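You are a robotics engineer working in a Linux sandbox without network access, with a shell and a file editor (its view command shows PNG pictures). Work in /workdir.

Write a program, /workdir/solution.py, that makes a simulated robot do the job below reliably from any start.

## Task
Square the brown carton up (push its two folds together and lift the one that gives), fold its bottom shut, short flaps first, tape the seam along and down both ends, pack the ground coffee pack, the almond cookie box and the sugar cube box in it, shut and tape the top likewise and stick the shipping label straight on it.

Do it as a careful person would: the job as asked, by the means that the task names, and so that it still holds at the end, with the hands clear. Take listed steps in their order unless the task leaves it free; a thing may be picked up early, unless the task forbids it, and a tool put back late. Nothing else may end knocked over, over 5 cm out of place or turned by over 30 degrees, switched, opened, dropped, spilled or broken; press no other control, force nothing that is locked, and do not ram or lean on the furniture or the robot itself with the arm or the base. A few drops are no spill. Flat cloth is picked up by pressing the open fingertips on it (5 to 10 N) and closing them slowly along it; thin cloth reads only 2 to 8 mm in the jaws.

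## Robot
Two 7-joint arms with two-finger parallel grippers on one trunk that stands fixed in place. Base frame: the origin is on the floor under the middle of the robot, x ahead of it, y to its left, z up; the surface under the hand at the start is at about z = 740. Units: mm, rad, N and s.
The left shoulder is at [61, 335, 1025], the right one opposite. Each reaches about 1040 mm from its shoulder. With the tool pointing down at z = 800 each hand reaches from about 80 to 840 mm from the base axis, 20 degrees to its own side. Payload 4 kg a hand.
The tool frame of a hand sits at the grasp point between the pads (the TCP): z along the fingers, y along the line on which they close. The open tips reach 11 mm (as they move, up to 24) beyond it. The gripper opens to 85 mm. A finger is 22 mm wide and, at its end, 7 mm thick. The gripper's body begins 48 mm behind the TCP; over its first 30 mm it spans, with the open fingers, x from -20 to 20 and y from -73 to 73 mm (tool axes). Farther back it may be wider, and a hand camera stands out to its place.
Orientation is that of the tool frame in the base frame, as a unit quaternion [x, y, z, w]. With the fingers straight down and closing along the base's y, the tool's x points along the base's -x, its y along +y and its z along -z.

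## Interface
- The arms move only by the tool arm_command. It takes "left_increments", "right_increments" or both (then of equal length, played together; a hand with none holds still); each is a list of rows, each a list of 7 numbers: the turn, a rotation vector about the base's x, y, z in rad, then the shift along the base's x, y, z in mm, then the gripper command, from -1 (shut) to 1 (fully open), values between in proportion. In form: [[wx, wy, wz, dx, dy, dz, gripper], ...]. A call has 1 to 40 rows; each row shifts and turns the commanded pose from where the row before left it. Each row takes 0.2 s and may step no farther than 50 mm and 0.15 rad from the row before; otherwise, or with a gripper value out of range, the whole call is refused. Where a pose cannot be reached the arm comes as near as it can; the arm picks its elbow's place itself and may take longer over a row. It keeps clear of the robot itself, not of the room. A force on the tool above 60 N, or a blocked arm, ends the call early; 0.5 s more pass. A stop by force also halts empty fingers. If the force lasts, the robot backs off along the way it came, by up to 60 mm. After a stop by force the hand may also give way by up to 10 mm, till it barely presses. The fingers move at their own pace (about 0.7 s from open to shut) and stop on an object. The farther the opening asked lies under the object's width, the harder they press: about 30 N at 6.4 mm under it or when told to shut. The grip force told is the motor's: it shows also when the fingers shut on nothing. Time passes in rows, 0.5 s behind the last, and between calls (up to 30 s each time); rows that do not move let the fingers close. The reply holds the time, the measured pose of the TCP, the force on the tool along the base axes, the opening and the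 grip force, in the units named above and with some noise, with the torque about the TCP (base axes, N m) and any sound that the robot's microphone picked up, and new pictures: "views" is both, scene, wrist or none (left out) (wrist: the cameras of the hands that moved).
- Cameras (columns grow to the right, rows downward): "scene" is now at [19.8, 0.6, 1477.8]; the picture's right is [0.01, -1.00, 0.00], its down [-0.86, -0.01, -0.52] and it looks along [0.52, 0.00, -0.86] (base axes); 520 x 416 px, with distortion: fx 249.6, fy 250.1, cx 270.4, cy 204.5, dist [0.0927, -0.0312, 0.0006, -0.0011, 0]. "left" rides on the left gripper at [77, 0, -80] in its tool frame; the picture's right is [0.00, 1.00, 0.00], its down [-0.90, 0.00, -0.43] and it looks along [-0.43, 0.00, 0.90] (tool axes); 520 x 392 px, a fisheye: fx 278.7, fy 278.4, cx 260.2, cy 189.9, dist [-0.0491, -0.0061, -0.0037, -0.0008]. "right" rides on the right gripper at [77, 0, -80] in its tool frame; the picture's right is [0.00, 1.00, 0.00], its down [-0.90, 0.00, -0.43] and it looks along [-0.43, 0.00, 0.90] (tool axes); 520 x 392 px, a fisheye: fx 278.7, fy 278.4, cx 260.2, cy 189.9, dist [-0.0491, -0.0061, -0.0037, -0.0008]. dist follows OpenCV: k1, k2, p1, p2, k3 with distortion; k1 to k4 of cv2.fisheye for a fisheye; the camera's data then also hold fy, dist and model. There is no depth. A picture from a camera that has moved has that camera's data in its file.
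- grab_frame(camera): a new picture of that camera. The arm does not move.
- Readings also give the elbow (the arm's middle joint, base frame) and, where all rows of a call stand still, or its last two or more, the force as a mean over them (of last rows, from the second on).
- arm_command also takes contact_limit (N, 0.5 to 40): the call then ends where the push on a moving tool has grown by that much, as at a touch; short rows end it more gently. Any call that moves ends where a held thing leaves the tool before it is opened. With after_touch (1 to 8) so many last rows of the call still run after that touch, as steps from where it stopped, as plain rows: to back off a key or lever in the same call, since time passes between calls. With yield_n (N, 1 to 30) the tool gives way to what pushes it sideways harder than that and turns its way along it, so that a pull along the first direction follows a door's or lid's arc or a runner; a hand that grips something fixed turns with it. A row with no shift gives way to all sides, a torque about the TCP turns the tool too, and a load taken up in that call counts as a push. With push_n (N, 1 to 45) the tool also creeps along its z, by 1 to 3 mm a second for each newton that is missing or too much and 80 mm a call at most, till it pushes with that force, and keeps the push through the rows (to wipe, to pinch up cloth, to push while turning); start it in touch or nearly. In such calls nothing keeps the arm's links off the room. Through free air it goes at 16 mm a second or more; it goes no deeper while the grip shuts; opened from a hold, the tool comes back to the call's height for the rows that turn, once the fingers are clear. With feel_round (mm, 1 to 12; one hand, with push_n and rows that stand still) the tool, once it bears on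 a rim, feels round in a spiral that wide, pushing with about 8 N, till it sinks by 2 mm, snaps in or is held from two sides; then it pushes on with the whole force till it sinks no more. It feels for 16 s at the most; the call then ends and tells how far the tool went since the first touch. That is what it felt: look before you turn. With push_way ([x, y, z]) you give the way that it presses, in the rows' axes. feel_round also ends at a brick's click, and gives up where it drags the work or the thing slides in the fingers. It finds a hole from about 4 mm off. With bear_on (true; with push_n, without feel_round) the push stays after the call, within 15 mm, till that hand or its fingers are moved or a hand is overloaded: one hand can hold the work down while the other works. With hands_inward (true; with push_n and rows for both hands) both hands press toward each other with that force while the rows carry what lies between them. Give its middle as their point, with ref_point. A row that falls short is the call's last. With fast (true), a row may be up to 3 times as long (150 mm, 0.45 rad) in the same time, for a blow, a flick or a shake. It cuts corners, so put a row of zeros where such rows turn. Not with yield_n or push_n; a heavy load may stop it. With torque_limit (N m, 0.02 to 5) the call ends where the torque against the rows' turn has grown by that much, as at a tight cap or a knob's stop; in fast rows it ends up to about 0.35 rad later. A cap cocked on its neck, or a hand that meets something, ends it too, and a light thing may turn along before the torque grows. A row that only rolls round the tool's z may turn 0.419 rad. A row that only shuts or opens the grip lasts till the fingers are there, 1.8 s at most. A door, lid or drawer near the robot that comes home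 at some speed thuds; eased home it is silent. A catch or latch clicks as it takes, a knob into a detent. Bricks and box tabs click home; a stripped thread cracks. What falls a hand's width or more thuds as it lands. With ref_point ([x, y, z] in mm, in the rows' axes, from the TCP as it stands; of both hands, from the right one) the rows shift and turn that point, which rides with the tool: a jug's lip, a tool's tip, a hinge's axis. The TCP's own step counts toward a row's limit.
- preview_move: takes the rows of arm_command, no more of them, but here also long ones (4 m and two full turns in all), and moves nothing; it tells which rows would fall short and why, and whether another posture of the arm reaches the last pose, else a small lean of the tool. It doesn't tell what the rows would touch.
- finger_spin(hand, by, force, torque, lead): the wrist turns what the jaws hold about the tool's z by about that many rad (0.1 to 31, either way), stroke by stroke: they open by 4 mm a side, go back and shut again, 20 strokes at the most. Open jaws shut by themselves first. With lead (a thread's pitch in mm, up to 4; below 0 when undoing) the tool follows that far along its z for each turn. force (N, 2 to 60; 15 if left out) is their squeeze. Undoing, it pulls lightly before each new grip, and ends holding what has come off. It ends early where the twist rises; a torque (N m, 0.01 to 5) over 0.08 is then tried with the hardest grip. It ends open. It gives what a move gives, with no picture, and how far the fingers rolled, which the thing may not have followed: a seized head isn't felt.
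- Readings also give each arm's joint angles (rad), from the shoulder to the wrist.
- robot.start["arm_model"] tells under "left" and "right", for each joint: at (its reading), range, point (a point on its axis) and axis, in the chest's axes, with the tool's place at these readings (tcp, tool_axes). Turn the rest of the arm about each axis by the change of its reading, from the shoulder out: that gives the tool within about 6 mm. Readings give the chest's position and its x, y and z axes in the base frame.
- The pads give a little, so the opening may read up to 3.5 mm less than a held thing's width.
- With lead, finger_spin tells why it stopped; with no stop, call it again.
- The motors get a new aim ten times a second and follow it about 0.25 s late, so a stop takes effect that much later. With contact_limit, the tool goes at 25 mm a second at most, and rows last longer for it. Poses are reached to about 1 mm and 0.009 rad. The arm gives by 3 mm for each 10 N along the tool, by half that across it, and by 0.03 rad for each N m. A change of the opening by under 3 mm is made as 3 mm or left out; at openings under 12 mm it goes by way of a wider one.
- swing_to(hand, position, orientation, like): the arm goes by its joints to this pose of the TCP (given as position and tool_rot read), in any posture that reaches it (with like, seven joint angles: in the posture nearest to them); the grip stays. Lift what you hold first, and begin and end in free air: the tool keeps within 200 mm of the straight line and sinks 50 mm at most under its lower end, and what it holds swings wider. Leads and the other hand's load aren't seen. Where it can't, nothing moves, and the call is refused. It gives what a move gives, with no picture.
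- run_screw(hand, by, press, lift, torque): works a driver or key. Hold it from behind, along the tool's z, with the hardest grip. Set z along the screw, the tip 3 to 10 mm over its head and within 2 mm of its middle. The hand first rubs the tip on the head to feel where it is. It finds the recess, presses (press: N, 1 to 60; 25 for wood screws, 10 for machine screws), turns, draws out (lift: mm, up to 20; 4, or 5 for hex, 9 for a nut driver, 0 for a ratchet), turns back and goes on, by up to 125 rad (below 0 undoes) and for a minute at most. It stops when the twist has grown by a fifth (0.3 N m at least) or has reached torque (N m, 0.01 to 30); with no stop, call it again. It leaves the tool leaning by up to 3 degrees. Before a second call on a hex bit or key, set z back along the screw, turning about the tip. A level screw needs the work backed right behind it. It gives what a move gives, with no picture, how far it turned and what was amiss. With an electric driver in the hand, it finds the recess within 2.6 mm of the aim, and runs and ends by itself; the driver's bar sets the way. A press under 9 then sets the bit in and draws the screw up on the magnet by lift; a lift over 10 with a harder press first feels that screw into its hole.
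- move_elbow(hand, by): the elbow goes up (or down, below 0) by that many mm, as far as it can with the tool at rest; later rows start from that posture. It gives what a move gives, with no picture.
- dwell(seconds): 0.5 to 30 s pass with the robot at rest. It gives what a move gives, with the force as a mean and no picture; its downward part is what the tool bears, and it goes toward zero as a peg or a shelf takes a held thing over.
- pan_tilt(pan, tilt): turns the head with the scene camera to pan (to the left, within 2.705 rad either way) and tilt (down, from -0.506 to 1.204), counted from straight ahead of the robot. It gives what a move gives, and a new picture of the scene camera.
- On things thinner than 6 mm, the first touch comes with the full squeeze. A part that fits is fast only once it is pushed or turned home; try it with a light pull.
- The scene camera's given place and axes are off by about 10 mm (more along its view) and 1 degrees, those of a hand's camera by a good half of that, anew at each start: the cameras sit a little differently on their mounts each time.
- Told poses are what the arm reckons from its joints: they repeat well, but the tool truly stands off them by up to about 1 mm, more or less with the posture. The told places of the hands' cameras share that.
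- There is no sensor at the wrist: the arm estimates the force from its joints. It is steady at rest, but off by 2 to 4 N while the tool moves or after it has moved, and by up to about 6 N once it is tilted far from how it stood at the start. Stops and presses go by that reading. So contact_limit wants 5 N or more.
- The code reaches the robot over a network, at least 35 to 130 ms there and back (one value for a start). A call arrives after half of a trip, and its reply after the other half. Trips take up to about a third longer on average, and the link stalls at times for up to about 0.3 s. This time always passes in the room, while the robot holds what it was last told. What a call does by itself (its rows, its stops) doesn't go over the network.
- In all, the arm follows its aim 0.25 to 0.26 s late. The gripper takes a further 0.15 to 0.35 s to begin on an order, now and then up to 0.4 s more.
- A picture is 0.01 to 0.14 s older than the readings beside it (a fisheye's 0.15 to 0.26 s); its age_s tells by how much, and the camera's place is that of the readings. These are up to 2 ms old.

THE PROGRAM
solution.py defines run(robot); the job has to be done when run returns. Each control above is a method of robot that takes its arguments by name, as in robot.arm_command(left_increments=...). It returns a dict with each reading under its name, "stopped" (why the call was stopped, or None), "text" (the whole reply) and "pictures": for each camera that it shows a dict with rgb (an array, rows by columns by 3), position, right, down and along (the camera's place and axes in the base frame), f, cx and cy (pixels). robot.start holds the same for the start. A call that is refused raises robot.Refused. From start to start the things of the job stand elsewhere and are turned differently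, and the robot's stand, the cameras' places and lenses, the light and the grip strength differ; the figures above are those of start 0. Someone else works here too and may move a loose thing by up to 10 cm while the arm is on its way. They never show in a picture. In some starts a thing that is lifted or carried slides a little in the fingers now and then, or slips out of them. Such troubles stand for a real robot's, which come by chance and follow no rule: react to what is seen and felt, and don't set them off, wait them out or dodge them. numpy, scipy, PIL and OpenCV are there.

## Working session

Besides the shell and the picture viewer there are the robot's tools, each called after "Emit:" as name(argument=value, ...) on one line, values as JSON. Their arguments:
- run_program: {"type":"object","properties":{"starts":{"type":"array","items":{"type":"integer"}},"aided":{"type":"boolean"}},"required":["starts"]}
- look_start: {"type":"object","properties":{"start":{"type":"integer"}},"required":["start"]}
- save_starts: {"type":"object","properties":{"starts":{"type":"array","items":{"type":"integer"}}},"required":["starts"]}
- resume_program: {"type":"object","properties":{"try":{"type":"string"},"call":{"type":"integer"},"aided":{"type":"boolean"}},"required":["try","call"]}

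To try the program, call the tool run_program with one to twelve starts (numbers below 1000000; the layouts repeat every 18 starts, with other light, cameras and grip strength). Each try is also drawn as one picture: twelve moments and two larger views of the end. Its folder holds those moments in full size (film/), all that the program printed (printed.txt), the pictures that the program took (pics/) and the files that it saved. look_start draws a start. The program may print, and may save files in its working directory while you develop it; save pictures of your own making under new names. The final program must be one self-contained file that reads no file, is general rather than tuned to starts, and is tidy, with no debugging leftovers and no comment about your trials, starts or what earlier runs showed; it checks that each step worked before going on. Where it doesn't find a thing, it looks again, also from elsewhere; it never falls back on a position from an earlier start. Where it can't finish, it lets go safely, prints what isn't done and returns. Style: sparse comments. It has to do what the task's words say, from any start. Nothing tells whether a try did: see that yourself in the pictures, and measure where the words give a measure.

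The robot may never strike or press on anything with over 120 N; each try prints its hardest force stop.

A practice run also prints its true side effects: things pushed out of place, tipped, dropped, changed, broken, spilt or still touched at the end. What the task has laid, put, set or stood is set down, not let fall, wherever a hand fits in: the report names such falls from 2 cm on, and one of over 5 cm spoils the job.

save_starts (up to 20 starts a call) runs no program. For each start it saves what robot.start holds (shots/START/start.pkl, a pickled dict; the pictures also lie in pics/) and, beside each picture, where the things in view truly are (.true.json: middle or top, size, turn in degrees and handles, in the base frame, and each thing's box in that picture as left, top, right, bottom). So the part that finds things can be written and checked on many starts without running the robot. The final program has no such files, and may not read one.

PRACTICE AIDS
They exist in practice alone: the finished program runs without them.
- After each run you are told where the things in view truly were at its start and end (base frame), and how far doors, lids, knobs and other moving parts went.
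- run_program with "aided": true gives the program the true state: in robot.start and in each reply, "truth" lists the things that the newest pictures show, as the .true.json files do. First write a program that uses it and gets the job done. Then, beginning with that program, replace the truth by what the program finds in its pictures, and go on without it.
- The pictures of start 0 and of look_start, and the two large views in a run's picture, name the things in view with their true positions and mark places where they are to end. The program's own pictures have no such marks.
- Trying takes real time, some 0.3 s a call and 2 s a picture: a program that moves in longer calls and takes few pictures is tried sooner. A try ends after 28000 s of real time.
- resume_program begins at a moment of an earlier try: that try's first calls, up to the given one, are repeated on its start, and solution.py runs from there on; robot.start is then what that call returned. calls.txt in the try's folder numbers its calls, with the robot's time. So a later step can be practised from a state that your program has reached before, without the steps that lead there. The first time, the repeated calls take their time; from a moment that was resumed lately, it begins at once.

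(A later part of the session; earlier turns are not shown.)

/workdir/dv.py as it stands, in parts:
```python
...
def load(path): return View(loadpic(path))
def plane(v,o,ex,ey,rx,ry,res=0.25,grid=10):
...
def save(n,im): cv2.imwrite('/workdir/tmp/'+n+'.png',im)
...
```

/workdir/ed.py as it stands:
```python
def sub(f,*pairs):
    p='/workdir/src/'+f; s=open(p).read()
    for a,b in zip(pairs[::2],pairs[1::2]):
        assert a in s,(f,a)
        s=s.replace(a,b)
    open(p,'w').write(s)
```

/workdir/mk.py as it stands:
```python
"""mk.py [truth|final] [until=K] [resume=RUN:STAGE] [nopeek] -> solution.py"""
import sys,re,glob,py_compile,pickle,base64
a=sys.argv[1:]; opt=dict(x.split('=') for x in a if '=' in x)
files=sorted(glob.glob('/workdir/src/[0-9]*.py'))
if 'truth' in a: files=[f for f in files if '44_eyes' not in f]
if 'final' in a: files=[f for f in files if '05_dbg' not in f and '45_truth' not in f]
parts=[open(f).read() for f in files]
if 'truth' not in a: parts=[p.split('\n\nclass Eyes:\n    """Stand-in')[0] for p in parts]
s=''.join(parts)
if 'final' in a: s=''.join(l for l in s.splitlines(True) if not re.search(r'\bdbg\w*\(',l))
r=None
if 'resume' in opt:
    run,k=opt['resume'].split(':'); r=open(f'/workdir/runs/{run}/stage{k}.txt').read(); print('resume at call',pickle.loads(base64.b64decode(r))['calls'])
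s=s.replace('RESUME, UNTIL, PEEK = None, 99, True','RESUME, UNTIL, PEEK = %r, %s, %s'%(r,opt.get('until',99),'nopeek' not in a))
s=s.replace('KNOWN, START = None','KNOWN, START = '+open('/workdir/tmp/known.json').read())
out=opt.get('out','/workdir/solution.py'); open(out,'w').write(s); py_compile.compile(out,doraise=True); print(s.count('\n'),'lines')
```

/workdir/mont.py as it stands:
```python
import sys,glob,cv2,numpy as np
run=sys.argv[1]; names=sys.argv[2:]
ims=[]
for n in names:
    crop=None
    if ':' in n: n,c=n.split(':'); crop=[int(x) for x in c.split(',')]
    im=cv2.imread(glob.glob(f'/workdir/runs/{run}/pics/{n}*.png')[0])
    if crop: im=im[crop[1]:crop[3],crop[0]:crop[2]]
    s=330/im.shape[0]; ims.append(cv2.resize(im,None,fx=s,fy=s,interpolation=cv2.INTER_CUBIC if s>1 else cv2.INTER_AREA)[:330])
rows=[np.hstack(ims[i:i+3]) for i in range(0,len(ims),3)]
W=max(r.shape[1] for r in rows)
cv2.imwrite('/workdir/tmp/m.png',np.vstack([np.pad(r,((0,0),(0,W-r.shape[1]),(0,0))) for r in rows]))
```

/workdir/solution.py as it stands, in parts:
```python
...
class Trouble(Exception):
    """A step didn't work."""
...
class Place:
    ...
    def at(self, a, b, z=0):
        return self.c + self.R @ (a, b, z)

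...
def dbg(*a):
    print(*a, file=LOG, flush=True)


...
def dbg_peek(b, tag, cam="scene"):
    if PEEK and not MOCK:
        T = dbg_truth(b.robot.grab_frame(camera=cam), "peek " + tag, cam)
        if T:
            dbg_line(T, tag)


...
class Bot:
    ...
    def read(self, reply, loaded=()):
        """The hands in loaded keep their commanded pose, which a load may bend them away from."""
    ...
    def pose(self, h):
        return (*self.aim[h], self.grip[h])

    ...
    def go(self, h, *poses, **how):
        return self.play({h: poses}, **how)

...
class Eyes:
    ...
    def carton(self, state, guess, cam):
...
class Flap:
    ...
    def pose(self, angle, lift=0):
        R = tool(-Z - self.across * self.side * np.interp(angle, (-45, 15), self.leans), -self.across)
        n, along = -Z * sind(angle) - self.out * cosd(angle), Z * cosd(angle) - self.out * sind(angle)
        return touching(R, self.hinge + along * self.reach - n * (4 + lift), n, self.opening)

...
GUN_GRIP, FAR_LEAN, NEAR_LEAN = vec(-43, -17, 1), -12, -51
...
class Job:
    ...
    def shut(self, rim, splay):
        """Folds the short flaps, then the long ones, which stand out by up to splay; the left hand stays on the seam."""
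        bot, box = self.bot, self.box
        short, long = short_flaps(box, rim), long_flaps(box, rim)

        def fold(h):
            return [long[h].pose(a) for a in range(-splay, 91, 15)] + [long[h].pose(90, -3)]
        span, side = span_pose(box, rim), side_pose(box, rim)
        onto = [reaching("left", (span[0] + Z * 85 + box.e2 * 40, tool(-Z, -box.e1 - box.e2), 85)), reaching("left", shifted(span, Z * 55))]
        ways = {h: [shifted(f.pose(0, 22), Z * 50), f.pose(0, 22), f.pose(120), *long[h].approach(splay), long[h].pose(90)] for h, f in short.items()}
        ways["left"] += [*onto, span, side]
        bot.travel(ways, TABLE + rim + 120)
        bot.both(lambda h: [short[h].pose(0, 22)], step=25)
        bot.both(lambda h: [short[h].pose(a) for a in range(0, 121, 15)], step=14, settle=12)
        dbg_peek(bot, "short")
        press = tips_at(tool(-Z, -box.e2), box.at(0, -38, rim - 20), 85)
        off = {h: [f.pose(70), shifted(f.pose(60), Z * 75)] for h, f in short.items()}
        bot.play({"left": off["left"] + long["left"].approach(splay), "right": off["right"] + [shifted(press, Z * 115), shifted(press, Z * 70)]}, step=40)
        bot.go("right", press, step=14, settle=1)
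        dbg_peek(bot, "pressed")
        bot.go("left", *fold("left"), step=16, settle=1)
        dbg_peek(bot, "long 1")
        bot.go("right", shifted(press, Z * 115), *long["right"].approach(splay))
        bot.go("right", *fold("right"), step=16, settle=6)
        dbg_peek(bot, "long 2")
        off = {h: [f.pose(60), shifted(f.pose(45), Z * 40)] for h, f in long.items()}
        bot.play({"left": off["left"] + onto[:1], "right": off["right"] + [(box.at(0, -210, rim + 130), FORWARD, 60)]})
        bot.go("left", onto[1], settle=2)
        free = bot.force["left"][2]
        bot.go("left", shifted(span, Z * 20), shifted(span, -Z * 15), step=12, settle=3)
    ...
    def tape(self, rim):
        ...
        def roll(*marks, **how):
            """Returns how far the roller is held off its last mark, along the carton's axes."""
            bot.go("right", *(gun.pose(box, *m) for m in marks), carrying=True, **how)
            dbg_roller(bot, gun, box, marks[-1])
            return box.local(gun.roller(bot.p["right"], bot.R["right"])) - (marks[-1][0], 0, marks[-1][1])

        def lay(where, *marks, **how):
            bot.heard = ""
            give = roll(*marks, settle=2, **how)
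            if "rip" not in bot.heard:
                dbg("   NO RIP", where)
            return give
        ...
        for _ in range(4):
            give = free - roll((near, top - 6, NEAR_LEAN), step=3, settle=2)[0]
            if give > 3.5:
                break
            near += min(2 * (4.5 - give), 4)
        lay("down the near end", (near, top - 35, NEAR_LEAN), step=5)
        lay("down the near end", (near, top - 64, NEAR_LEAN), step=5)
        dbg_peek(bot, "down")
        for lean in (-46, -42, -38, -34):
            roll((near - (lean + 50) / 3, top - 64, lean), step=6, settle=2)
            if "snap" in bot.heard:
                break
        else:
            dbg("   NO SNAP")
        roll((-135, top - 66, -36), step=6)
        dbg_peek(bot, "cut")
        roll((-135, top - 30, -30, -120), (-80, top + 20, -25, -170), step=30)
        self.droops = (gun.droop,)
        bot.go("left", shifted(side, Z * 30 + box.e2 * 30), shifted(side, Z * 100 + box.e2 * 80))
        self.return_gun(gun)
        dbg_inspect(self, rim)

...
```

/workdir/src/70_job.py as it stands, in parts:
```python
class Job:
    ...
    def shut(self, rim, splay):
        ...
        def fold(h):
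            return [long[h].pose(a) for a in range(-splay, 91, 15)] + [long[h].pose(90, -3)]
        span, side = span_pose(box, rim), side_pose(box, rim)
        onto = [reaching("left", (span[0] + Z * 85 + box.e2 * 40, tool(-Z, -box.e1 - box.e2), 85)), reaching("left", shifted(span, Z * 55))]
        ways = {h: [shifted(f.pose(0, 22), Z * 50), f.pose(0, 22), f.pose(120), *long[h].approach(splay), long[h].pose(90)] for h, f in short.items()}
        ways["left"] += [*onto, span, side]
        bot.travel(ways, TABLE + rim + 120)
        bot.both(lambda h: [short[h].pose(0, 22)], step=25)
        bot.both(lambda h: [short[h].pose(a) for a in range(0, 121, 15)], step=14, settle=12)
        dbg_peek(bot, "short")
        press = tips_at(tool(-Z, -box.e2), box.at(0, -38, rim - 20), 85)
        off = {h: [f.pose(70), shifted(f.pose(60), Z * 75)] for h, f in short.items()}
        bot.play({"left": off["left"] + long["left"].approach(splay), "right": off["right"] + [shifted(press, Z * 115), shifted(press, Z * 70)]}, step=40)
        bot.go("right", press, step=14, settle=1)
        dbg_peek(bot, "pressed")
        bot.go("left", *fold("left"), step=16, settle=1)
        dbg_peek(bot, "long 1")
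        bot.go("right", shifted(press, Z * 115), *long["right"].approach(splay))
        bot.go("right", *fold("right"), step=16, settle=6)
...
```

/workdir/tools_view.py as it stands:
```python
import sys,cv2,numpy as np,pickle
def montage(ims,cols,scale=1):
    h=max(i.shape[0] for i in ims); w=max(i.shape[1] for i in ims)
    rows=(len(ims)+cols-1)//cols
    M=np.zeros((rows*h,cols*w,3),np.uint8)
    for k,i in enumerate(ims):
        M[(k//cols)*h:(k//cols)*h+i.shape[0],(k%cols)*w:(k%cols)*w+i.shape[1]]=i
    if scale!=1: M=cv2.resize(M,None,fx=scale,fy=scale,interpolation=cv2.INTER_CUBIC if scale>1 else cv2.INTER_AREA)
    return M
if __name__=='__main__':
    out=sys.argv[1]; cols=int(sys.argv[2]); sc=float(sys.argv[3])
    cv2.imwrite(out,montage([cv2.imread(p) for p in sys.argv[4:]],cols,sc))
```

View /workdir/tmp/m.png

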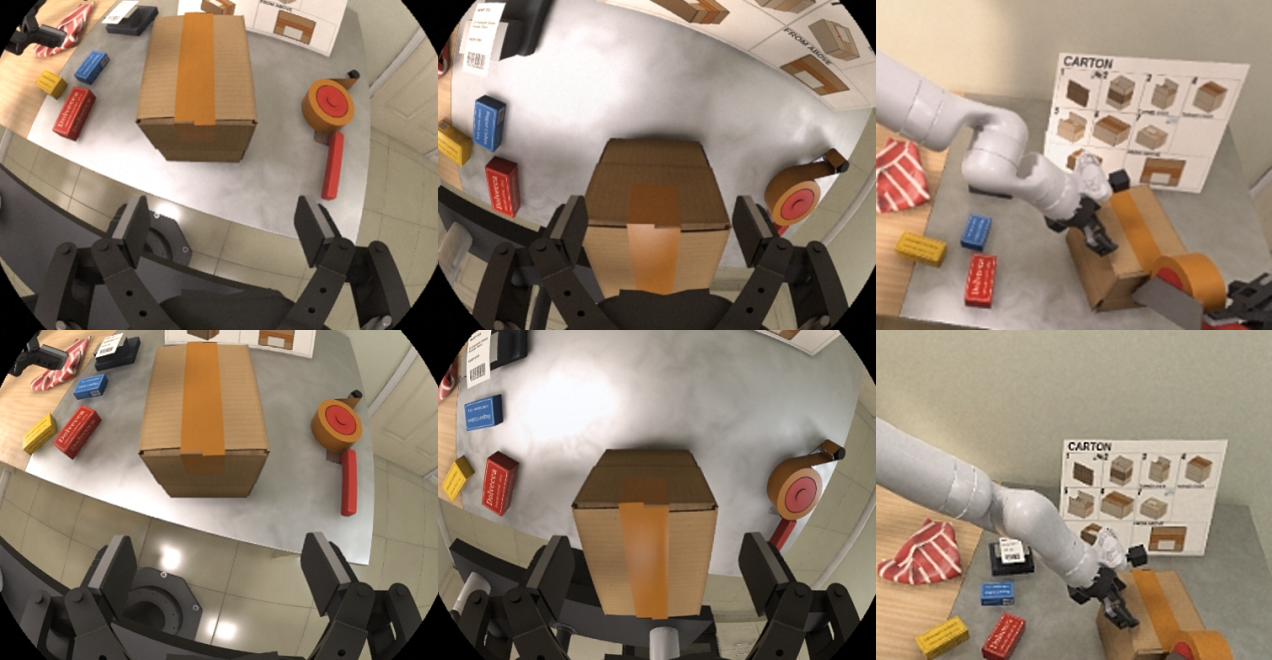

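```bash
cd /workdir; cat > walls.py <<'E'
import sys,json,glob,numpy as np,cv2
from dv import load,plane,save
def walls(run,rim):
    L=[json.loads(l) for l in open(f'runs/{run}/seen.jsonl')]; P=sorted(glob.glob(f'runs/{run}/pics/*.png'))[3:]
    out=[]; box=None
    for l,p in zip(L,P):
        c=l['truth'].get('brown carton')
        if c: 
            y=np.radians((c['yaw']+90)%180-90); e1=np.array([np.cos(y),np.sin(y),0]); e2=np.array([-e1[1],e1[0],0]); box=np.array(c['centre'])-72*e2; rim=176 if box[2]>830 else 110; box[2]=740
        if 'inspect' in l['tag']:
            v=load(p); s=np.sign((v.eye-box)@e1)
            im=plane(v,box+e1*104*s+[0,0,rim],e2*s,[0,0,1],(-80,80),(-105,10),0.5,10)
            out.append(np.clip(im*1.6,0,255).astype(np.uint8))
    return np.hstack(out)
R=[walls(r,176) for r in sys.argv[1:]]; W=max(r.shape[1] for r in R)
R=[np.pad(r,((0,0),(0,W-r.shape[1]),(0,0))) for r in R]
save('m',np.hstack(R) if W*len(R)<=1300 else np.vstack(R))
E
python3 walls.py 026_start14 026_start9
```

```text
(no output)
```

View /workdir/tmp/m.png

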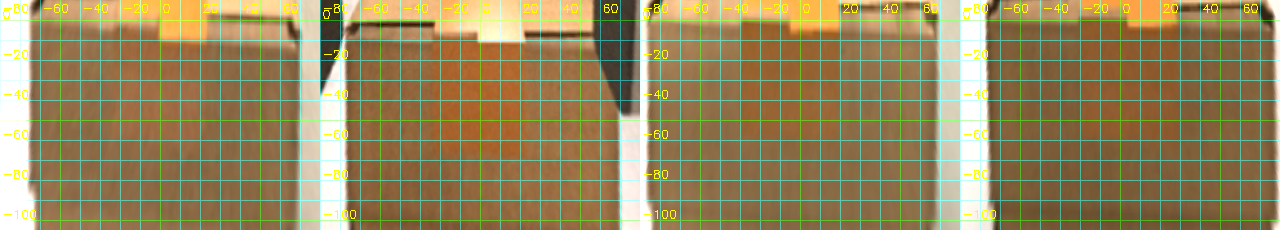

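```bash
cd /workdir; sed -i 's/out.append(np.clip(im\*1.6,0,255).astype(np.uint8))/f=cv2.GaussianBlur(plane(v,box+e1*104*s+[0,0,rim],e2*s,[0,0,1],(-80,80),(-105,10),0.5,0).astype(np.float32)+1,(0,0),1.5); k=np.log(f[...,2]\/f[...,0]); k=k-np.median(k[60:]); g=np.clip(60+k*350,0,255).astype(np.uint8); g=cv2.cvtColor(g,cv2.COLOR_GRAY2BGR); g[20::20,:12]=(0,0,255); g[120,:]=(0,160,0); out.append(g)/' walls.py; python3 walls.py 026_start14 026_start9
```

```text
(no output)
```

View /workdir/tmp/m.png

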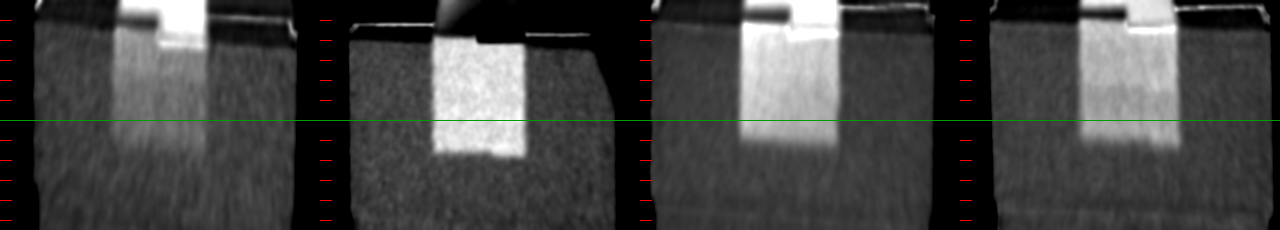

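```bash
cd /workdir; python3 mk.py truth until=5; python3 - <<'E'
s=open('/workdir/solution.py').read()
a=s.index('        for lean in (-46, -42, -38, -34):'); b=s.index('        roll((-135, top - 66, -36), step=6)')
new='''        V = {"drag": [(near - 1, 0, -45), (near - 3, -2, -41), (near - 3, -8, -40), (near - 3, -14, -40), (near - 3, -22, -40), (near - 4, -28, -36)],
             "span": [(-121, -2, -50), (-121, -22, -48), (-117, -22, -44), (-114, -22, -41), (-114, -22, -37), (-114, -27, -37)],
             "air": [(-126, -4, -46), (-128, -12, -35), (-128, -22, -32), (-128, -32, -32), (-135, -36, -28)],
             "away": [(-125, 0, -51), (-140, 0, -51), (-160, 0, -51), (-180, 0, -51), (-205, 0, -51)],
             "rot": [(near - (l + 50) / 3, 0, l) for l in (-46, -42, -38, -34)] + [(near - 6, -5, -34), (near - 6, -12, -34)],
             "rot2": [(near - 3, -3, -46), (near - 6, -6, -42), (near - 7, -9, -38), (near - 8, -12, -34)],
             "turn": [(-135, 0, -45), (-140, 0, -30), (-150, 10, -15), (-160, 20, 0)]}
        for n, name in enumerate(["drag", "span", "air", "away", "rot", "rot2", "turn", "drag", "air"]):
            z0, b0 = (top - 64, 0) if n == 0 else (top - 48, (-40, 40, 0)[n % 3])
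            if n:
                roll((-135, top - 8, NEAR_LEAN, b0), step=20)
                roll((near, top - 8, NEAR_LEAN, b0), step=5, settle=1)
                lay("strip", (near, z0, NEAR_LEAN, b0), step=4)
            dbg("   NO: variant", name)
            bot.heard = ""
            for a, dz, lean in V[name]:
                roll((a, z0 + dz, lean, b0), step=6, settle=1)
                if "snap" in bot.heard:
                    break
            else:
                dbg("   NO SNAP")
                roll((-150, top - 50, -40, b0), step=10)
                roll((-150, top - 30, -35, b0 - 120), step=20)
            roll((-140, top - 50, -45, b0), step=15)
'''
open('/workdir/solution.py','w').write(s[:a]+new+s[b:])
E
```

```text
1263 lines
```

Emit:
run_program(starts=[9], aided=true)

```text
start 9: the program ran to its end; ended at 146 s after 86 calls; force stops 0; side effects: coffee carton right bottom is still touched; coffee carton front bottom is still touched; gp gun is still touched; picture: runs/027_start9/film.png
truly, at the start (base frame, mm): ground coffee pack middle [507.0, 143.0, 760.0], turned -14.0 degrees; brown carton inside top [646.0, -44.0, 813.0], turned -95.0 degrees; almond cookie box middle [483.0, 286.0, 759.0], turned -43.0 degrees; sugar cube box middle [645.0, 192.0, 755.0], turned 104.0 degrees; shipping label middle [757.0, 175.0, 815.0], turned -72.0 degrees; brown carton back bottom flap middle [592.0, -179.0, 751.0], turned to 0.0 degrees (shut 90.0, open 0.0); brown carton front bottom flap middle [604.0, -40.0, 742.0], turned to 0.0 degrees (shut 90.0, open 0.0); brown carton left bottom flap middle [611.0, -10.0, 748.0], turned to 0.0 degrees (shut 90.0, open 0.0); label feeder middle [785.0, 185.0, 777.0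], turned -72.0 degrees; brown carton back wall middle [678.0, -187.0, 751.0], turned to 178.0 degrees (shut 90.0, open 0.0); brown carton left wall middle [693.0, -18.0, 748.0], turned to 2.0 degrees (shut 90.0, open 0.0); red napkin middle [753.0, 421.0, 748.0], its own corners [[722.0, 548.0, 741.0], [791.0, 366.0, 754.0], [769.0, 468.0, 755.0], [880.0, 415.0, 749.0]], 36% lying open
truly, at the end (base frame, mm): brown carton middle [526.0, -161.0, 861.0], turned -162.0 degrees; ground coffee pack middle [507.0, 143.0, 760.0], turned -14.0 degrees; brown carton inside top [548.0, -230.0, 906.0], turned -162.0 degrees; almond cookie box middle [483.0, 286.0, 759.0], turned -43.0 degrees; sugar cube box middle [645.0, 192.0, 755.0], turned 104.0 degrees; shipping label middle [757.0, 175.0, 815.0], turned -72.0 degrees; brown carton front bottom flap middle [527.0, -165.0, 947.0], turned to 6.5 degrees (shut 90.0, open 0.0); brown carton right bottom flap middle [483.0, -251.0, 915.0], turned to 78.9 degrees (shut 90.0, open 0.0); red tape gun middle [629.0, -421.0, 1061.0], turned 2.0 degrees; brown carton right wall middle [450.0, -261.0, 861.0], turned to 88.9 degrees (shut 90.0, open 0.0); brown carton left bottom flap middle [611.0, -209.0, 918.0], turned to 73.6 degrees (shut 90.0, open 0.0); brown carton back bottom flap middle [567.0, -298.0, 948.0], turned to 1.4 degrees (shut 90.0, open 0.0); brown carton back wall middle [567.0, -299.0, 862.0], turned to 91.1 degrees (shut 90.0, open 0.0); brown carton front top flap middle [526.0, -162.0, 775.0], turned to 1.4 degrees (shut 90.0, open 0.0); brown carton left wall middle [644.0, -199.0, 861.0], turned to 88.9 degrees (shut 90.0, open 0.0); brown carton right top flap middle [450.0, -261.0, 779.0], turned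 to 0.1 degrees (shut 90.0, open 0.0)
truly, parts that move: brown carton back bottom flap turns from 90 (shut) to 0 (open) degrees: 0 at the start, -1.5 to 2 on the way, 1.4 at the end; brown carton front bottom flap turns from 90 (shut) to 0 (open) degrees: 0 at the start, -1.3 to 9 on the way, 6.5 at the end; brown carton left bottom flap turns from 90 (shut) to 0 (open) degrees: 0 at the start, 0 to 111.3 on the way, 73.6 at the end; brown carton back wall turns from 90 (shut) to 0 (open) degrees: 178 at the start, 51.4 to 178 on the way, 91.1 at the end; brown carton left wall turns from 90 (shut) to 0 (open) degrees: 2 at the start, 2 to 128.6 on the way, 88.9 at the end; brown carton right wall turns from 90 (shut) to 0 (open) degrees: 2 at the start, 2 to 128.6 on the way, 88.9 at the end; brown carton right top flap turns from 90 (shut) to 0 (open) degrees: -0 at the start, -0 to 0.1 on the way, 0.1 at the end; brown carton back top flap turns from 90 (shut) to 0 (open) degrees: 0 at the start, -0.1 to 9 on the way, 0.6 at the end
Stopped: it found no way there; nothing moved. Not done: taping the bottom, turning the carton over, opening the top, packing, folding the top, taping the top, labelling.
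```

```bash
cd /workdir; grep -v "^        q" runs/027_start9/log.txt | sed -n '/^== 3/,$p' | cut -c1-150; echo; grep -v "^        q" runs/026_start9/log.txt | sed -n '/^== 3/,/^== 4/p' | grep -E "^==|T " | cut -c1-120
```

```text
== 3 folding the bottom  call 55 t=98 box 542 -170 17.0
#56 shut:1033 t=102 |l 414,-208,1027 F0,-0,-1 w0 |r 669,-132,1027 F1,1,0 w0
#57 shut:1034 t=104 |l 414,-207,976 F0,-1,1 w0 |r 669,-132,977 F0,-0,2 w0
#58 shut:1035 t=108 |l 490,-186,922 F-2,-2,6 w0 |r 594,-155,920 F1,-1,4 w0
   T short c=524,-102,861 yaw=-165.0 tilt=90 bb=-2 bw=93 fb=-1 ft=1 lb=111 lt=0 lw=87 rb=106 rt=0 rw=87
#60 shut:1039 t=112 |l 508,-60,975 F-0,-1,-2 w60 |r 553,-206,974 F0,0,-0 w85
#61 shut:1040 t=113 |l 508,-60,975 F-0,-1,-2 w60 |r 553,-206,905 F1,0,4 w85
   T pressed c=524,-101,861 yaw=-165.0 tilt=90 bb=-2 bt=0 bw=93 fb=-1 ft=1 lb=108 lt=0 lw=87 rb=104 rw=87
#63 shut:1042 t=116 |l 532,-135,936 F-0,3,3 w61 |r 553,-208,905 F-1,-1,4 w85
   T long 1 c=538,-153,861 yaw=-163.0 tilt=90 bb=-1 bt=9 bw=93 fb=9 ft=-3 lb=106 lt=0 lw=87 rb=106 rw=87
#65 shut:1044 t=119 |l 531,-136,934 F1,-2,-0 w60 |r 575,-278,978 F0,-1,9 w60
#66 shut:1045 t=123 |l 531,-135,933 F-0,-1,-1 w60 |r 554,-203,937 F1,-1,8 w60
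   T long 2 c=537,-156,861 yaw=-163.0 tilt=90 bb=2 bt=0 bw=92 fb=5 ft=1 lb=84 lt=0 lw=88 rb=79 rw=88
#68 shut:1048 t=126 |l 483,-145,1012 F-0,1,2 w85 |r 604,-370,1042 F-0,-0,-1 w60
#69 shut:1049 t=128 |l 493,-183,982 F0,-0,-0 w85 |r 604,-370,1042 F-1,-1,-0 w60
#70 shut:1051 t=131 |l 494,-186,934 F-0,-0,27 w85 |r 604,-370,1042 F-0,-1,-0 w60
#71 shut:1052 t=132 |l 494,-185,934 F-0,-0,26 w85 |r 604,-370,1042 F-0,-1,-0 w60
   T span 25.8 c=527,-162,861 yaw=-162.0 tilt=90 bb=1 bt=1 bw=92 fb=5 ft=0 lb=74 lw=88 rb=79 rt=0 rw=88
   T shut, bottom up c=527,-162,861 yaw=-162.0 tilt=90 bb=1 bt=1 bw=92 fb=5 ft=0 lb=74 lw=88 rb=79 rt=0 rw=88
   box off by [-10.8 -60.1] 1.0
== 4 taping the bottom  call 74 t=132 box 549 -230 18.0
#75 fetch_gun:1066 t=135 |l 494,-185,934 F-0,-0,26 w85 |r 581,-440,880 F-0,-1,-1 w55
#77 fetch_gun:1069 t=136 |l 494,-185,934 F-0,-0,25 w85 |r 582,-439,821 F0,0,1 w55
#78 fetch_gun:1070 t=138 |l 494,-185,934 F-0,-0,25 w85 |r 582,-439,770 F-1,-1,-1 w55
#79 fetch_gun:1070 t=141 |l 494,-185,934 F-0,-0,25 w85 |r 582,-439,771 F-2,-2,0 w22
#80 fetch_gun:1071 t=144 |l 494,-185,934 F-1,-0,26 w85 |r 582,-440,1040 F-0,-0,-3 w22
   gun droop 37.2 grip [-55.1 -17.   -5. ]
   posture right -1.00 -> 0.38 [-0.55  1.04 -1.2   0.45 -0.02  1.83 -1.26]
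#82 tape:1107 t=146 |l 494,-185,934 F-1,-1,25 w85 |r 582,-440,1090 F-1,0,-5 w22
FAILED it found no way there; nothing moved | run:1276 <lambda>:1260 tape:1107 travel:461 call:145 call:67 _answer:53
   T failed c=526,-161,861 yaw=-162.0 tilt=90 bb=1 bt=1 bw=91 fb=6 ft=1 lb=74 lw=89 rb=79 rt=0 rw=89
   T failed c=526,-161,861 yaw=-162.0 tilt=90 bb=1 bt=1 bw=91 fb=6 ft=1 lb=74 lw=89 rb=79 rt=0 rw=89
   T failed c=526,-161,861 yaw=-162.0 tilt=90 bb=1 bw=91 fb=6 ft=1 lb=74 lw=89 rb=79 rt=0 rw=89

== 3 folding the bottom  call 55 t=98 box 541 -170 16.0
   T short c=523,-103,861 yaw=-165.0 tilt=90 bb=-1 bw=93 fb=-1 ft=0 lb=111 lt=0 lw=87 rb=106 rt=1 rw=87
   T pressed c=523,-102,861 yaw=-165.0 tilt=90 bb=-1 bt=-0 bw=93 fb=-1 lb=108 lt=0 lw=87 rb=104 rt=1 rw=87
   T long 1 c=526,-114,861 yaw=-164.0 tilt=90 bb=-1 bt=5 bw=93 fb=78 ft=1 lb=107 lt=0 lw=87 rb=105 rw=87
   T long 2 c=521,-96,860 yaw=-164.0 tilt=89 bb=84 bt=0 bw=93 fb=86 ft=13 lb=90 lt=0 lw=87 rb=90 rw=87
   T span 17.8 c=520,-97,861 yaw=-164.0 tilt=90 bb=86 bt=1 bw=92 fb=90 ft=0 lb=90 lw=88 rb=90 rt=1 rw=88
   T shut, bottom up c=520,-97,861 yaw=-164.0 tilt=90 bb=86 bt=1 bw=92 fb=90 ft=0 lb=90 lw=88 rb=90 rt=1 rw=88
== 4 taping the bottom  call 74 t=132 box 540 -166 16.0
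```

```bash
cd /workdir; python3 - <<'E'
from ed import sub
sub('70_job.py','box.at(0, -38, rim - 20), 85)','box.at(0, -38, rim - 29), 85)','long[h].pose(90, -3)]','long[h].pose(90, -3 - 5 * (h == "left"))]')
s=open('/workdir/solution.py').read()
s=s.replace('box.at(0, -38, rim - 20), 85)','box.at(0, -38, rim - 29), 85)').replace('long[h].pose(90, -3)]','long[h].pose(90, -3 - 5 * (h == "left"))]')
open('/workdir/solution.py','w').write(s)
E
grep -c "variant" solution.py
```

```text
1
```

Emit:
run_program(starts=[9], aided=true)

```text
start 9: the program ran to its end; ended at 146 s after 87 calls; force stops 0; side effects: coffee carton right bottom is still touched; coffee carton front bottom is still touched; gp gun is still touched; picture: runs/028_start9/film.png
truly, at the start (base frame, mm): ground coffee pack middle [507.0, 143.0, 760.0], turned -14.0 degrees; brown carton inside top [646.0, -44.0, 813.0], turned -95.0 degrees; almond cookie box middle [483.0, 286.0, 759.0], turned -43.0 degrees; sugar cube box middle [645.0, 192.0, 755.0], turned 104.0 degrees; shipping label middle [757.0, 175.0, 815.0], turned -72.0 degrees; brown carton back bottom flap middle [592.0, -179.0, 751.0], turned to 0.0 degrees (shut 90.0, open 0.0); brown carton front bottom flap middle [604.0, -40.0, 742.0], turned to 0.0 degrees (shut 90.0, open 0.0); brown carton left bottom flap middle [611.0, -10.0, 748.0], turned to 0.0 degrees (shut 90.0, open 0.0); label feeder middle [785.0, 185.0, 777.0], turned -72.0 degrees; brown carton back wall middle [678.0, -187.0, 751.0], turned to 178.0 degrees (shut 90.0, open 0.0); brown carton left wall middle [693.0, -18.0, 748.0], turned to 2.0 degrees (shut 90.0, open 0.0); red napkin middle [753.0, 421.0, 748.0], its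 own corners [[722.0, 548.0, 741.0], [791.0, 366.0, 754.0], [769.0, 468.0, 755.0], [880.0, 415.0, 749.0]], 36% lying open
truly, at the end (base frame, mm): brown carton middle [526.0, -161.0, 861.0], turned -163.0 degrees; ground coffee pack middle [507.0, 143.0, 760.0], turned -14.0 degrees; brown carton inside top [547.0, -229.0, 906.0], turned -163.0 degrees; almond cookie box middle [483.0, 286.0, 759.0], turned -43.0 degrees; sugar cube box middle [645.0, 192.0, 755.0], turned 104.0 degrees; shipping label middle [757.0, 175.0, 815.0], turned -72.0 degrees; brown carton front bottom flap middle [527.0, -165.0, 947.0], turned to 6.9 degrees (shut 90.0, open 0.0); brown carton right bottom flap middle [482.0, -250.0, 915.0], turned to 79.0 degrees (shut 90.0, open 0.0); red tape gun middle [627.0, -421.0, 1062.0], turned 2.0 degrees; brown carton right wall middle [448.0, -260.0, 861.0], turned to 88.7 degrees (shut 90.0, open 0.0); brown carton left bottom flap middle [610.0, -209.0, 917.0], turned to 75.8 degrees (shut 90.0, open 0.0); brown carton back bottom flap middle [565.0, -298.0, 948.0], turned to 1.4 degrees (shut 90.0, open 0.0); brown carton back wall middle [565.0, -299.0, 862.0], turned to 91.3 degrees (shut 90.0, open 0.0); brown carton front top flap middle [527.0, -162.0, 775.0], turned to 2.5 degrees (shut 90.0, open 0.0); brown carton left wall middle [643.0, -200.0, 861.0], turned to 88.7 degrees (shut 90.0, open 0.0); brown carton right top flap middle [449.0, -259.0, 779.0], turned to 1.0 degrees (shut 90.0, open 0.0)
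truly, parts that move: brown carton back bottom flap turns from 90 (shut) to 0 (open) degrees: 0 at the start, -1.5 to 2.3 on the way, 1.4 at the end; brown carton front bottom flap turns from 90 (shut) to 0 (open) degrees: 0 at the start, -1.2 to 12 on the way, 6.9 at the end; brown carton left bottom flap turns from 90 (shut) to 0 (open) degrees: 0 at the start, 0 to 117.6 on the way, 75.8 at the end; brown carton back wall turns from 90 (shut) to 0 (open) degrees: 178 at the start, 51.8 to 178 on the way, 91.3 at the end; brown carton left wall turns from 90 (shut) to 0 (open) degrees: 2 at the start, 2 to 128.2 on the way, 88.7 at the end; brown carton right wall turns from 90 (shut) to 0 (open) degrees: 2 at the start, 2 to 128.2 on the way, 88.7 at the end; brown carton right top flap turns from 90 (shut) to 0 (open) degrees: -0 at the start, -0 to 1 on the way, 1 at the end; brown carton back top flap turns from 90 (shut) to 0 (open) degrees: 0 at the start, -0.8 to 13.5 on the way, 0 at the end
Stopped: it found no way there; nothing moved. Not done: taping the bottom, turning the carton over, opening the top, packing, folding the top, taping the top, labelling.
```

```bash
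cd /workdir; grep -v "^        q" runs/028_start9/log.txt | sed -n '/^== 2/,/^== 4/p' | tail -24| head -16 | cut -c1-150;  grep -A2 "T open, b" runs/026_start9/log.txt runs/027_start9/log.txt | cut -c1-150; ls runs/028_start9/pics | grep png | tail -14 | tr '\n' ' '
```

```text
   T open, bottom up c=518,-102,861 yaw=-163.0 tilt=90 bb=-0 bt=-0 bw=90 fb=0 ft=2 lb=0 lw=90 rb=0 rt=1 rw=90
   box off by [-1.2 -0.6] 0.8
== 3 folding the bottom  call 55 t=98 box 539 -171 17.0
#56 shut:1033 t=102 |l 412,-208,1027 F-0,-0,-0 w0 |r 666,-133,1027 F-1,0,0 w0
#57 shut:1034 t=103 |l 412,-209,977 F-0,0,0 w0 |r 666,-132,977 F0,-1,-1 w0
#58 shut:1035 t=108 |l 487,-188,922 F0,-2,6 w0 |r 592,-156,921 F0,-0,5 w0
   T short c=519,-104,861 yaw=-165.0 tilt=90 bb=-2 bt=1 bw=93 fb=-1 lb=111 lt=0 lw=87 rb=106 rt=1 rw=87
#60 shut:1039 t=111 |l 505,-62,975 F-0,-1,-0 w60 |r 550,-207,964 F0,0,1 w85
#61 shut:1040 t=113 |l 505,-62,975 F-0,-1,-0 w60 |r 550,-207,897 F0,0,6 w86
   T pressed c=519,-104,861 yaw=-165.0 tilt=90 bb=-2 bt=1 bw=93 fb=-1 ft=0 lb=118 lt=0 lw=87 rb=111 rw=87
#63 shut:1042 t=115 |l 529,-135,933 F-1,5,8 w62 |r 551,-210,897 F-0,-2,7 w86
   T long 1 c=533,-153,861 yaw=-163.0 tilt=91 bb=2 bt=14 bw=93 fb=12 ft=-6 lb=113 lt=0 lw=87 rb=112 rw=87
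#65 shut:1044 t=117 |l 529,-138,929 F1,-2,-2 w60 |r 549,-207,971 F-0,0,1 w85 STOP row 3 (left hand): the held thing left the tool; the commanded pose 
#66 shut:1044 t=119 |l 529,-138,929 F1,-2,-1 w60 |r 573,-279,978 F2,1,8 w61
#67 shut:1045 t=123 |l 528,-137,929 F-1,-1,-1 w61 |r 550,-204,938 F1,-1,9 w60
   T long 2 c=534,-159,861 yaw=-164.0 tilt=90 bb=2 bt=-1 bw=92 fb=4 ft=1 lb=84 lt=0 lw=88 rb=79 rw=88
runs/026_start9/log.txt:   T open, bottom up c=521,-101,861 yaw=-164.0 tilt=90 bb=-0 bt=-0 bw=90 fb=0 ft=1 lb=0 lw=90 rb=0 rt=1 rw=90
runs/026_start9/log.txt-   box off by [ 0.8 -0.4] -0.2
runs/026_start9/log.txt-== 3 folding the bottom  call 55 t=98 box 541 -170 16.0
--
runs/027_start9/log.txt:   T open, bottom up c=521,-101,861 yaw=-163.0 tilt=90 bb=-0 bt=-0 bw=90 fb=0 ft=1 lb=0 lw=90 rb=0 rt=0 rw=90
runs/027_start9/log.txt-   box off by [ 2.  -0.4] 0.8
runs/027_start9/log.txt-== 3 folding the bottom  call 55 t=98 box 542 -170 17.0
064_right.png 065_scene.png 070_scene.png 073_scene.png 075_scene.png 080_scene.png 086_scene.png 087_left.png 088_scene.png 090_right.png 096_right.png 099_scene.png 100_left.png 101_right.png 
```

```bash
cd /workdir; python3 mont.py 028_start9 073:230,70,430,250 075:230,70,430,250 080:230,70,430,250; cp tmp/m.png tmp/a.png; ls runs/026_start9/pics | grep png | sed -n '20,26p' | tr '\n' ' '; python3 - <<'E'
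import json,glob
L=[json.loads(l) for l in open('runs/026_start9/seen.jsonl')]; P=sorted(glob.glob('runs/026_start9/pics/*.png'))[3:]
print([p[-13:-10] for l,p in zip(L,P) if l['tag'] in ('peek pressed','peek long 1','peek long 2')])
E
```

```text
038_scene.png 042_scene.png 044_right.png 045_scene.png 052_scene.png 054_scene.png 065_right.png ['074', '076', '080']
```

View /workdir/tmp/a.png

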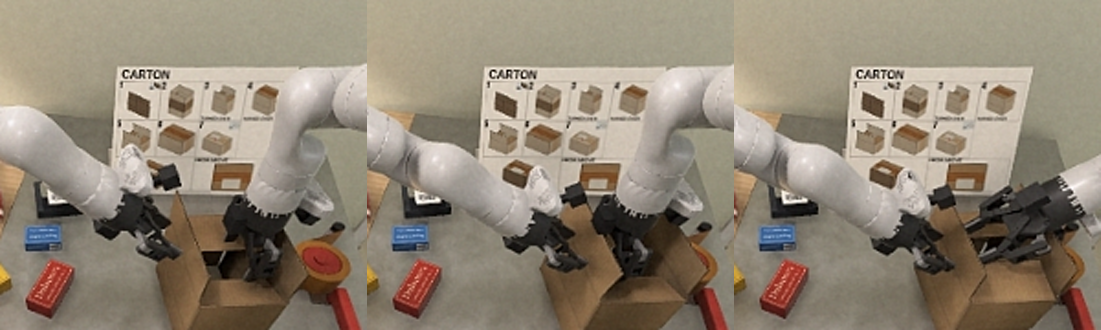

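```bash
cd /workdir; for r in 024_start14 024_start9 024_start17 026_start14; do grep -E "T pressed|T long 1" runs/$r/log.txt | cut -c1-110; done; python3 mk.py truth until=4 resume=028_start9:3; python3 - <<'E'
s=open('/workdir/solution.py').read()
s=s.replace('''        bot.go("left", *fold("left"), step=16, settle=1)
''','''        for a in (0, 7, 14, 21, 28, 36, 45, 60):
            bot.go("left", long["left"].pose(a), step=8, settle=3)
            dbg_peek(bot, "fold %d" % a)
            if a in (14, 36): dbg_peek(bot, "fold", "right")
        raise Trouble("test")
''').replace('''        bot, box = self.bot, self.box
        short, long''','''        self.box = self.eyes.carton("open", self.box, "right")
        bot, box = self.bot, self.box
        short, long''')
open('/workdir/solution.py','w').write(s)
E
```

```text
   T pressed c=440,-147,861 yaw=-163.0 tilt=90 bb=-2 bt=0 bw=93 fb=-2 ft=1 lb=112 lt=0 lw=87 rb=98 rw=87
   T long 1 c=441,-162,861 yaw=-161.0 tilt=90 bb=-1 bt=8 bw=93 fb=76 ft=2 lb=111 lt=0 lw=87 rb=98 rw=87
   T pressed c=524,-102,861 yaw=-165.0 tilt=90 bb=-2 bt=0 bw=93 fb=-1 lb=108 lt=0 lw=87 rb=105 rt=0 rw=87
   T long 1 c=528,-116,861 yaw=-165.0 tilt=90 bb=-1 bt=8 bw=93 fb=78 ft=1 lb=107 lt=0 lw=87 rb=106 rw=87
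   T pressed c=451,-141,861 yaw=-162.0 tilt=90 bb=-2 bt=0 bw=93 fb=-1 lb=106 lt=0 lw=87 rb=104 rt=0 rw=87
   T long 1 c=456,-161,861 yaw=-161.0 tilt=90 bb=-1 bt=10 bw=93 fb=75 ft=0 lb=105 lt=0 lw=87 rb=105 rw=87
   T pressed c=438,-141,792 yaw=23.0 tilt=90 bb=90 bt=-41 bw=93 ft=-39 lb=90 lt=104 lw=87 rb=90 rt=102 rw=87
   T long 1 c=438,-144,792 yaw=23.0 tilt=90 bb=90 bt=-41 bw=93 ft=81 lb=90 lt=104 lw=87 rb=90 rt=103 rw=87
   T pressed c=449,-141,861 yaw=-163.0 tilt=90 bb=-2 bt=0 bw=93 fb=-1 lb=108 lt=0 lw=87 rb=105 rt=0 rw=87
   T long 1 c=453,-157,861 yaw=-161.0 tilt=90 bb=-1 bt=6 bw=93 fb=78 ft=1 lb=107 lt=0 lw=87 rb=106 rw=87
resume at call 55
1263 lines
```

Emit:
resume_program(try="028_start9", call=55, aided=true)

```text
start 9: the program ran to its end; ended at 127 s after 30 calls; force stops 0; side effects: coffee carton left bottom is still touched; coffee carton right bottom is still touched; coffee carton front bottom is still touched; picture: runs/029_start9/film.png
truly, at the start (base frame, mm): ground coffee pack middle [507.0, 143.0, 760.0], turned -14.0 degrees; brown carton inside top [646.0, -44.0, 813.0], turned -95.0 degrees; almond cookie box middle [483.0, 286.0, 759.0], turned -43.0 degrees; sugar cube box middle [645.0, 192.0, 755.0], turned 104.0 degrees; shipping label middle [757.0, 175.0, 815.0], turned -72.0 degrees; brown carton back bottom flap middle [592.0, -179.0, 751.0], turned to 0.0 degrees (shut 90.0, open 0.0); brown carton front bottom flap middle [604.0, -40.0, 742.0], turned to 0.0 degrees (shut 90.0, open 0.0); brown carton left bottom flap middle [611.0, -10.0, 748.0], turned to 0.0 degrees (shut 90.0, open 0.0); label feeder middle [785.0, 185.0, 777.0], turned -72.0 degrees; brown carton back wall middle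 [678.0, -187.0, 751.0], turned to 178.0 degrees (shut 90.0, open 0.0); brown carton left wall middle [693.0, -18.0, 748.0], turned to 2.0 degrees (shut 90.0, open 0.0); red napkin middle [753.0, 421.0, 748.0], its own corners [[722.0, 548.0, 741.0], [791.0, 366.0, 754.0], [769.0, 468.0, 755.0], [880.0, 415.0, 749.0]], 36% lying open
truly, at the end (base frame, mm): brown carton middle [515.0, -131.0, 861.0], turned -163.0 degrees; ground coffee pack middle [507.0, 143.0, 760.0], turned -14.0 degrees; brown carton inside top [536.0, -200.0, 905.0], turned -163.0 degrees; almond cookie box middle [483.0, 286.0, 759.0], turned -43.0 degrees; sugar cube box middle [645.0, 192.0, 755.0], turned 104.0 degrees; shipping label middle [757.0, 175.0, 815.0], turned -72.0 degrees; brown carton front bottom flap middle [519.0, -146.0, 944.0], turned to 24.5 degrees (shut 90.0, open 0.0); brown carton left bottom flap middle [599.0, -179.0, 890.0], turned to 118.9 degrees (shut 90.0, open 0.0); brown carton back wall middle [550.0, -270.0, 860.0], turned to 92.9 degrees (shut 90.0, open 0.0); brown carton back bottom flap middle [550.0, -272.0, 946.0], turned to -1.4 degrees (shut 90.0, open 0.0); brown carton right bottom flap middle [468.0, -222.0, 897.0], turned to 106.5 degrees (shut 90.0, open 0.0); brown carton right wall middle [435.0, -230.0, 861.0], turned to 87.1 degrees (shut 90.0, open 0.0); brown carton back top flap middle [547.0, -262.0, 775.0], turned to 12.3 degrees (shut 90.0, open 0.0); brown carton front top flap middle [515.0, -130.0, 775.0], turned to 0.3 degrees (shut 90.0, open 0.0); brown carton right top flap middle [435.0, -229.0, 778.0], turned to 1.0 degrees (shut 90.0, open 0.0); red tape gun middle [624.0, -421.0, 769.0], turned 2.0 degrees
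truly, parts that move: brown carton back bottom flap turns from 90 (shut) to 0 (open) degrees: 0 at the start, -1.5 to 0 on the way, -1.4 at the end; brown carton front bottom flap turns from 90 (shut) to 0 (open) degrees: 0 at the start, -1.5 to 24.5 on the way, 24.5 at the end; brown carton left bottom flap turns from 90 (shut) to 0 (open) degrees: 0 at the start, 0 to 123.7 on the way, 118.9 at the end; brown carton back wall turns from 90 (shut) to 0 (open) degrees: 178 at the start, 51.8 to 178 on the way, 92.9 at the end; brown carton left wall turns from 90 (shut) to 0 (open) degrees: 2 at the start, 2 to 128.2 on the way, 87.1 at the end; brown carton back top flap turns from 90 (shut) to 0 (open) degrees: 0 at the start, -0.1 to 12.3 on the way, 12.3 at the end; brown carton left top flap turns from 90 (shut) to 0 (open) degrees: 0 at the start, 0 to 0 on the way, 0 at the end; brown carton front top flap turns from 90 (shut) to 0 (open) degrees: 0 at the start, 0 to 1.6 on the way, 0.3 at the end
Stopped: test. Not done: folding the bottom, taping the bottom, turning the carton over, opening the top, packing, folding the top, taping the top, labelling.
```

```bash
cd /workdir; grep -v "^        q" runs/029_start9/log.txt | sed -n '/T pressed/,/FAILED/p' | sed -e 's/tilt=90//' -e 's/shut:[0-9]* t=[0-9]*//' | cut -c1-110; grep -v "^        q" runs/029_start9/log.txt | grep -B1 "T pressed" | head -1; ls runs/029_start9/pics | grep png | tr '\n' ' '
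```

```text
   T pressed c=509,-106,861 yaw=-165.0  bb=-2 bt=1 bw=93 fb=-2 ft=0 lb=123 lt=0 lw=87 rb=106 rw=87
#65  |l 510,-80,976 F0,-2,-1 w60 |r 550,-207,897 F-1,-1,6 w85
   T fold 0 c=509,-106,861 yaw=-165.0  bb=-2 bt=1 bw=93 fb=-1 ft=0 lb=123 lt=0 lw=87 rb=106 rw=87
#67  |l 513,-85,976 F-1,0,-2 w60 |r 550,-208,897 F-1,-2,6 w86
   T fold 7 c=510,-107,862 yaw=-165.0  bb=-2 bt=1 bw=93 fb=3 ft=0 lb=124 lt=0 lw=87 rb=106 rw=87
#69  |l 515,-92,976 F-0,1,-1 w60 |r 551,-209,896 F0,-3,6 w86
   T fold 14 c=510,-108,863 yaw=-165.0 tilt=91 bb=-2 bt=1 bw=93 fb=8 ft=0 lb=124 lt=0 lw=87 rb=106 rw=87
   T fold c=510,-108,863 yaw=-165.0 tilt=91 bb=-2 bt=1 bw=93 fb=8 ft=0 lb=124 lt=0 lw=87 rb=106 rw=87
#72  |l 517,-99,975 F-1,1,2 w61 |r 551,-209,896 F-0,-4,5 w86
   T fold 21 c=510,-112,863 yaw=-164.0 tilt=91 bb=-2 bt=4 bw=93 fb=11 ft=0 lb=123 lt=0 lw=87 rb=107 rw=87
#74  |l 518,-106,973 F-2,2,2 w61 |r 550,-209,896 F0,-4,5 w86
   T fold 28 c=511,-118,862 yaw=-164.0 tilt=91 bb=-1 bt=7 bw=93 fb=12 ft=0 lb=121 lt=0 lw=87 rb=107 rw=87
#76  |l 521,-113,970 F-2,2,4 w61 |r 550,-209,895 F0,-4,4 w86
   T fold 36 c=513,-124,862 yaw=-163.0 tilt=91 bb=-1 bt=11 bw=93 fb=14 ft=0 lb=120 lt=0 lw=87 rb=107 rw=87
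   T fold c=513,-124,862 yaw=-163.0 tilt=91 bb=-1 bt=11 bw=93 fb=14 ft=0 lb=120 lt=0 lw=87 rb=107 rw=87
#79  |l 523,-119,967 F-2,3,4 w61 |r 551,-209,895 F0,-4,3 w86
   T fold 45 c=515,-131,861 yaw=-163.0 tilt=91 bb=-1 bt=12 bw=93 fb=14 ft=0 lb=119 lt=0 lw=87 rb=106 rw=87
#81  |l 526,-127,961 F-2,2,7 w61 |r 551,-209,895 F0,-4,3 w86
   T fold 60 c=515,-131,861 yaw=-163.0 tilt=91 bb=-1 bt=12 bw=93 fb=24 ft=0 lb=119 lt=0 lw=87 rb=106 rw=87
FAILED test | run:1263 <lambda>:1247 shut:1047
#63 shut:1041 t=113 |l 505,-62,976 F-0,-2,-1 w60 |r 550,-207,897 F-1,-1,6 w86
070_scene.png 071_right.png 072_scene.png 077_scene.png 080_scene.png 082_scene.png 084_scene.png 086_scene.png 087_right.png 089_scene.png 091_scene.png 093_scene.png 094_right.png 096_scene.png 098_scene.png 099_scene.png 100_left.png 101_right.png 
```

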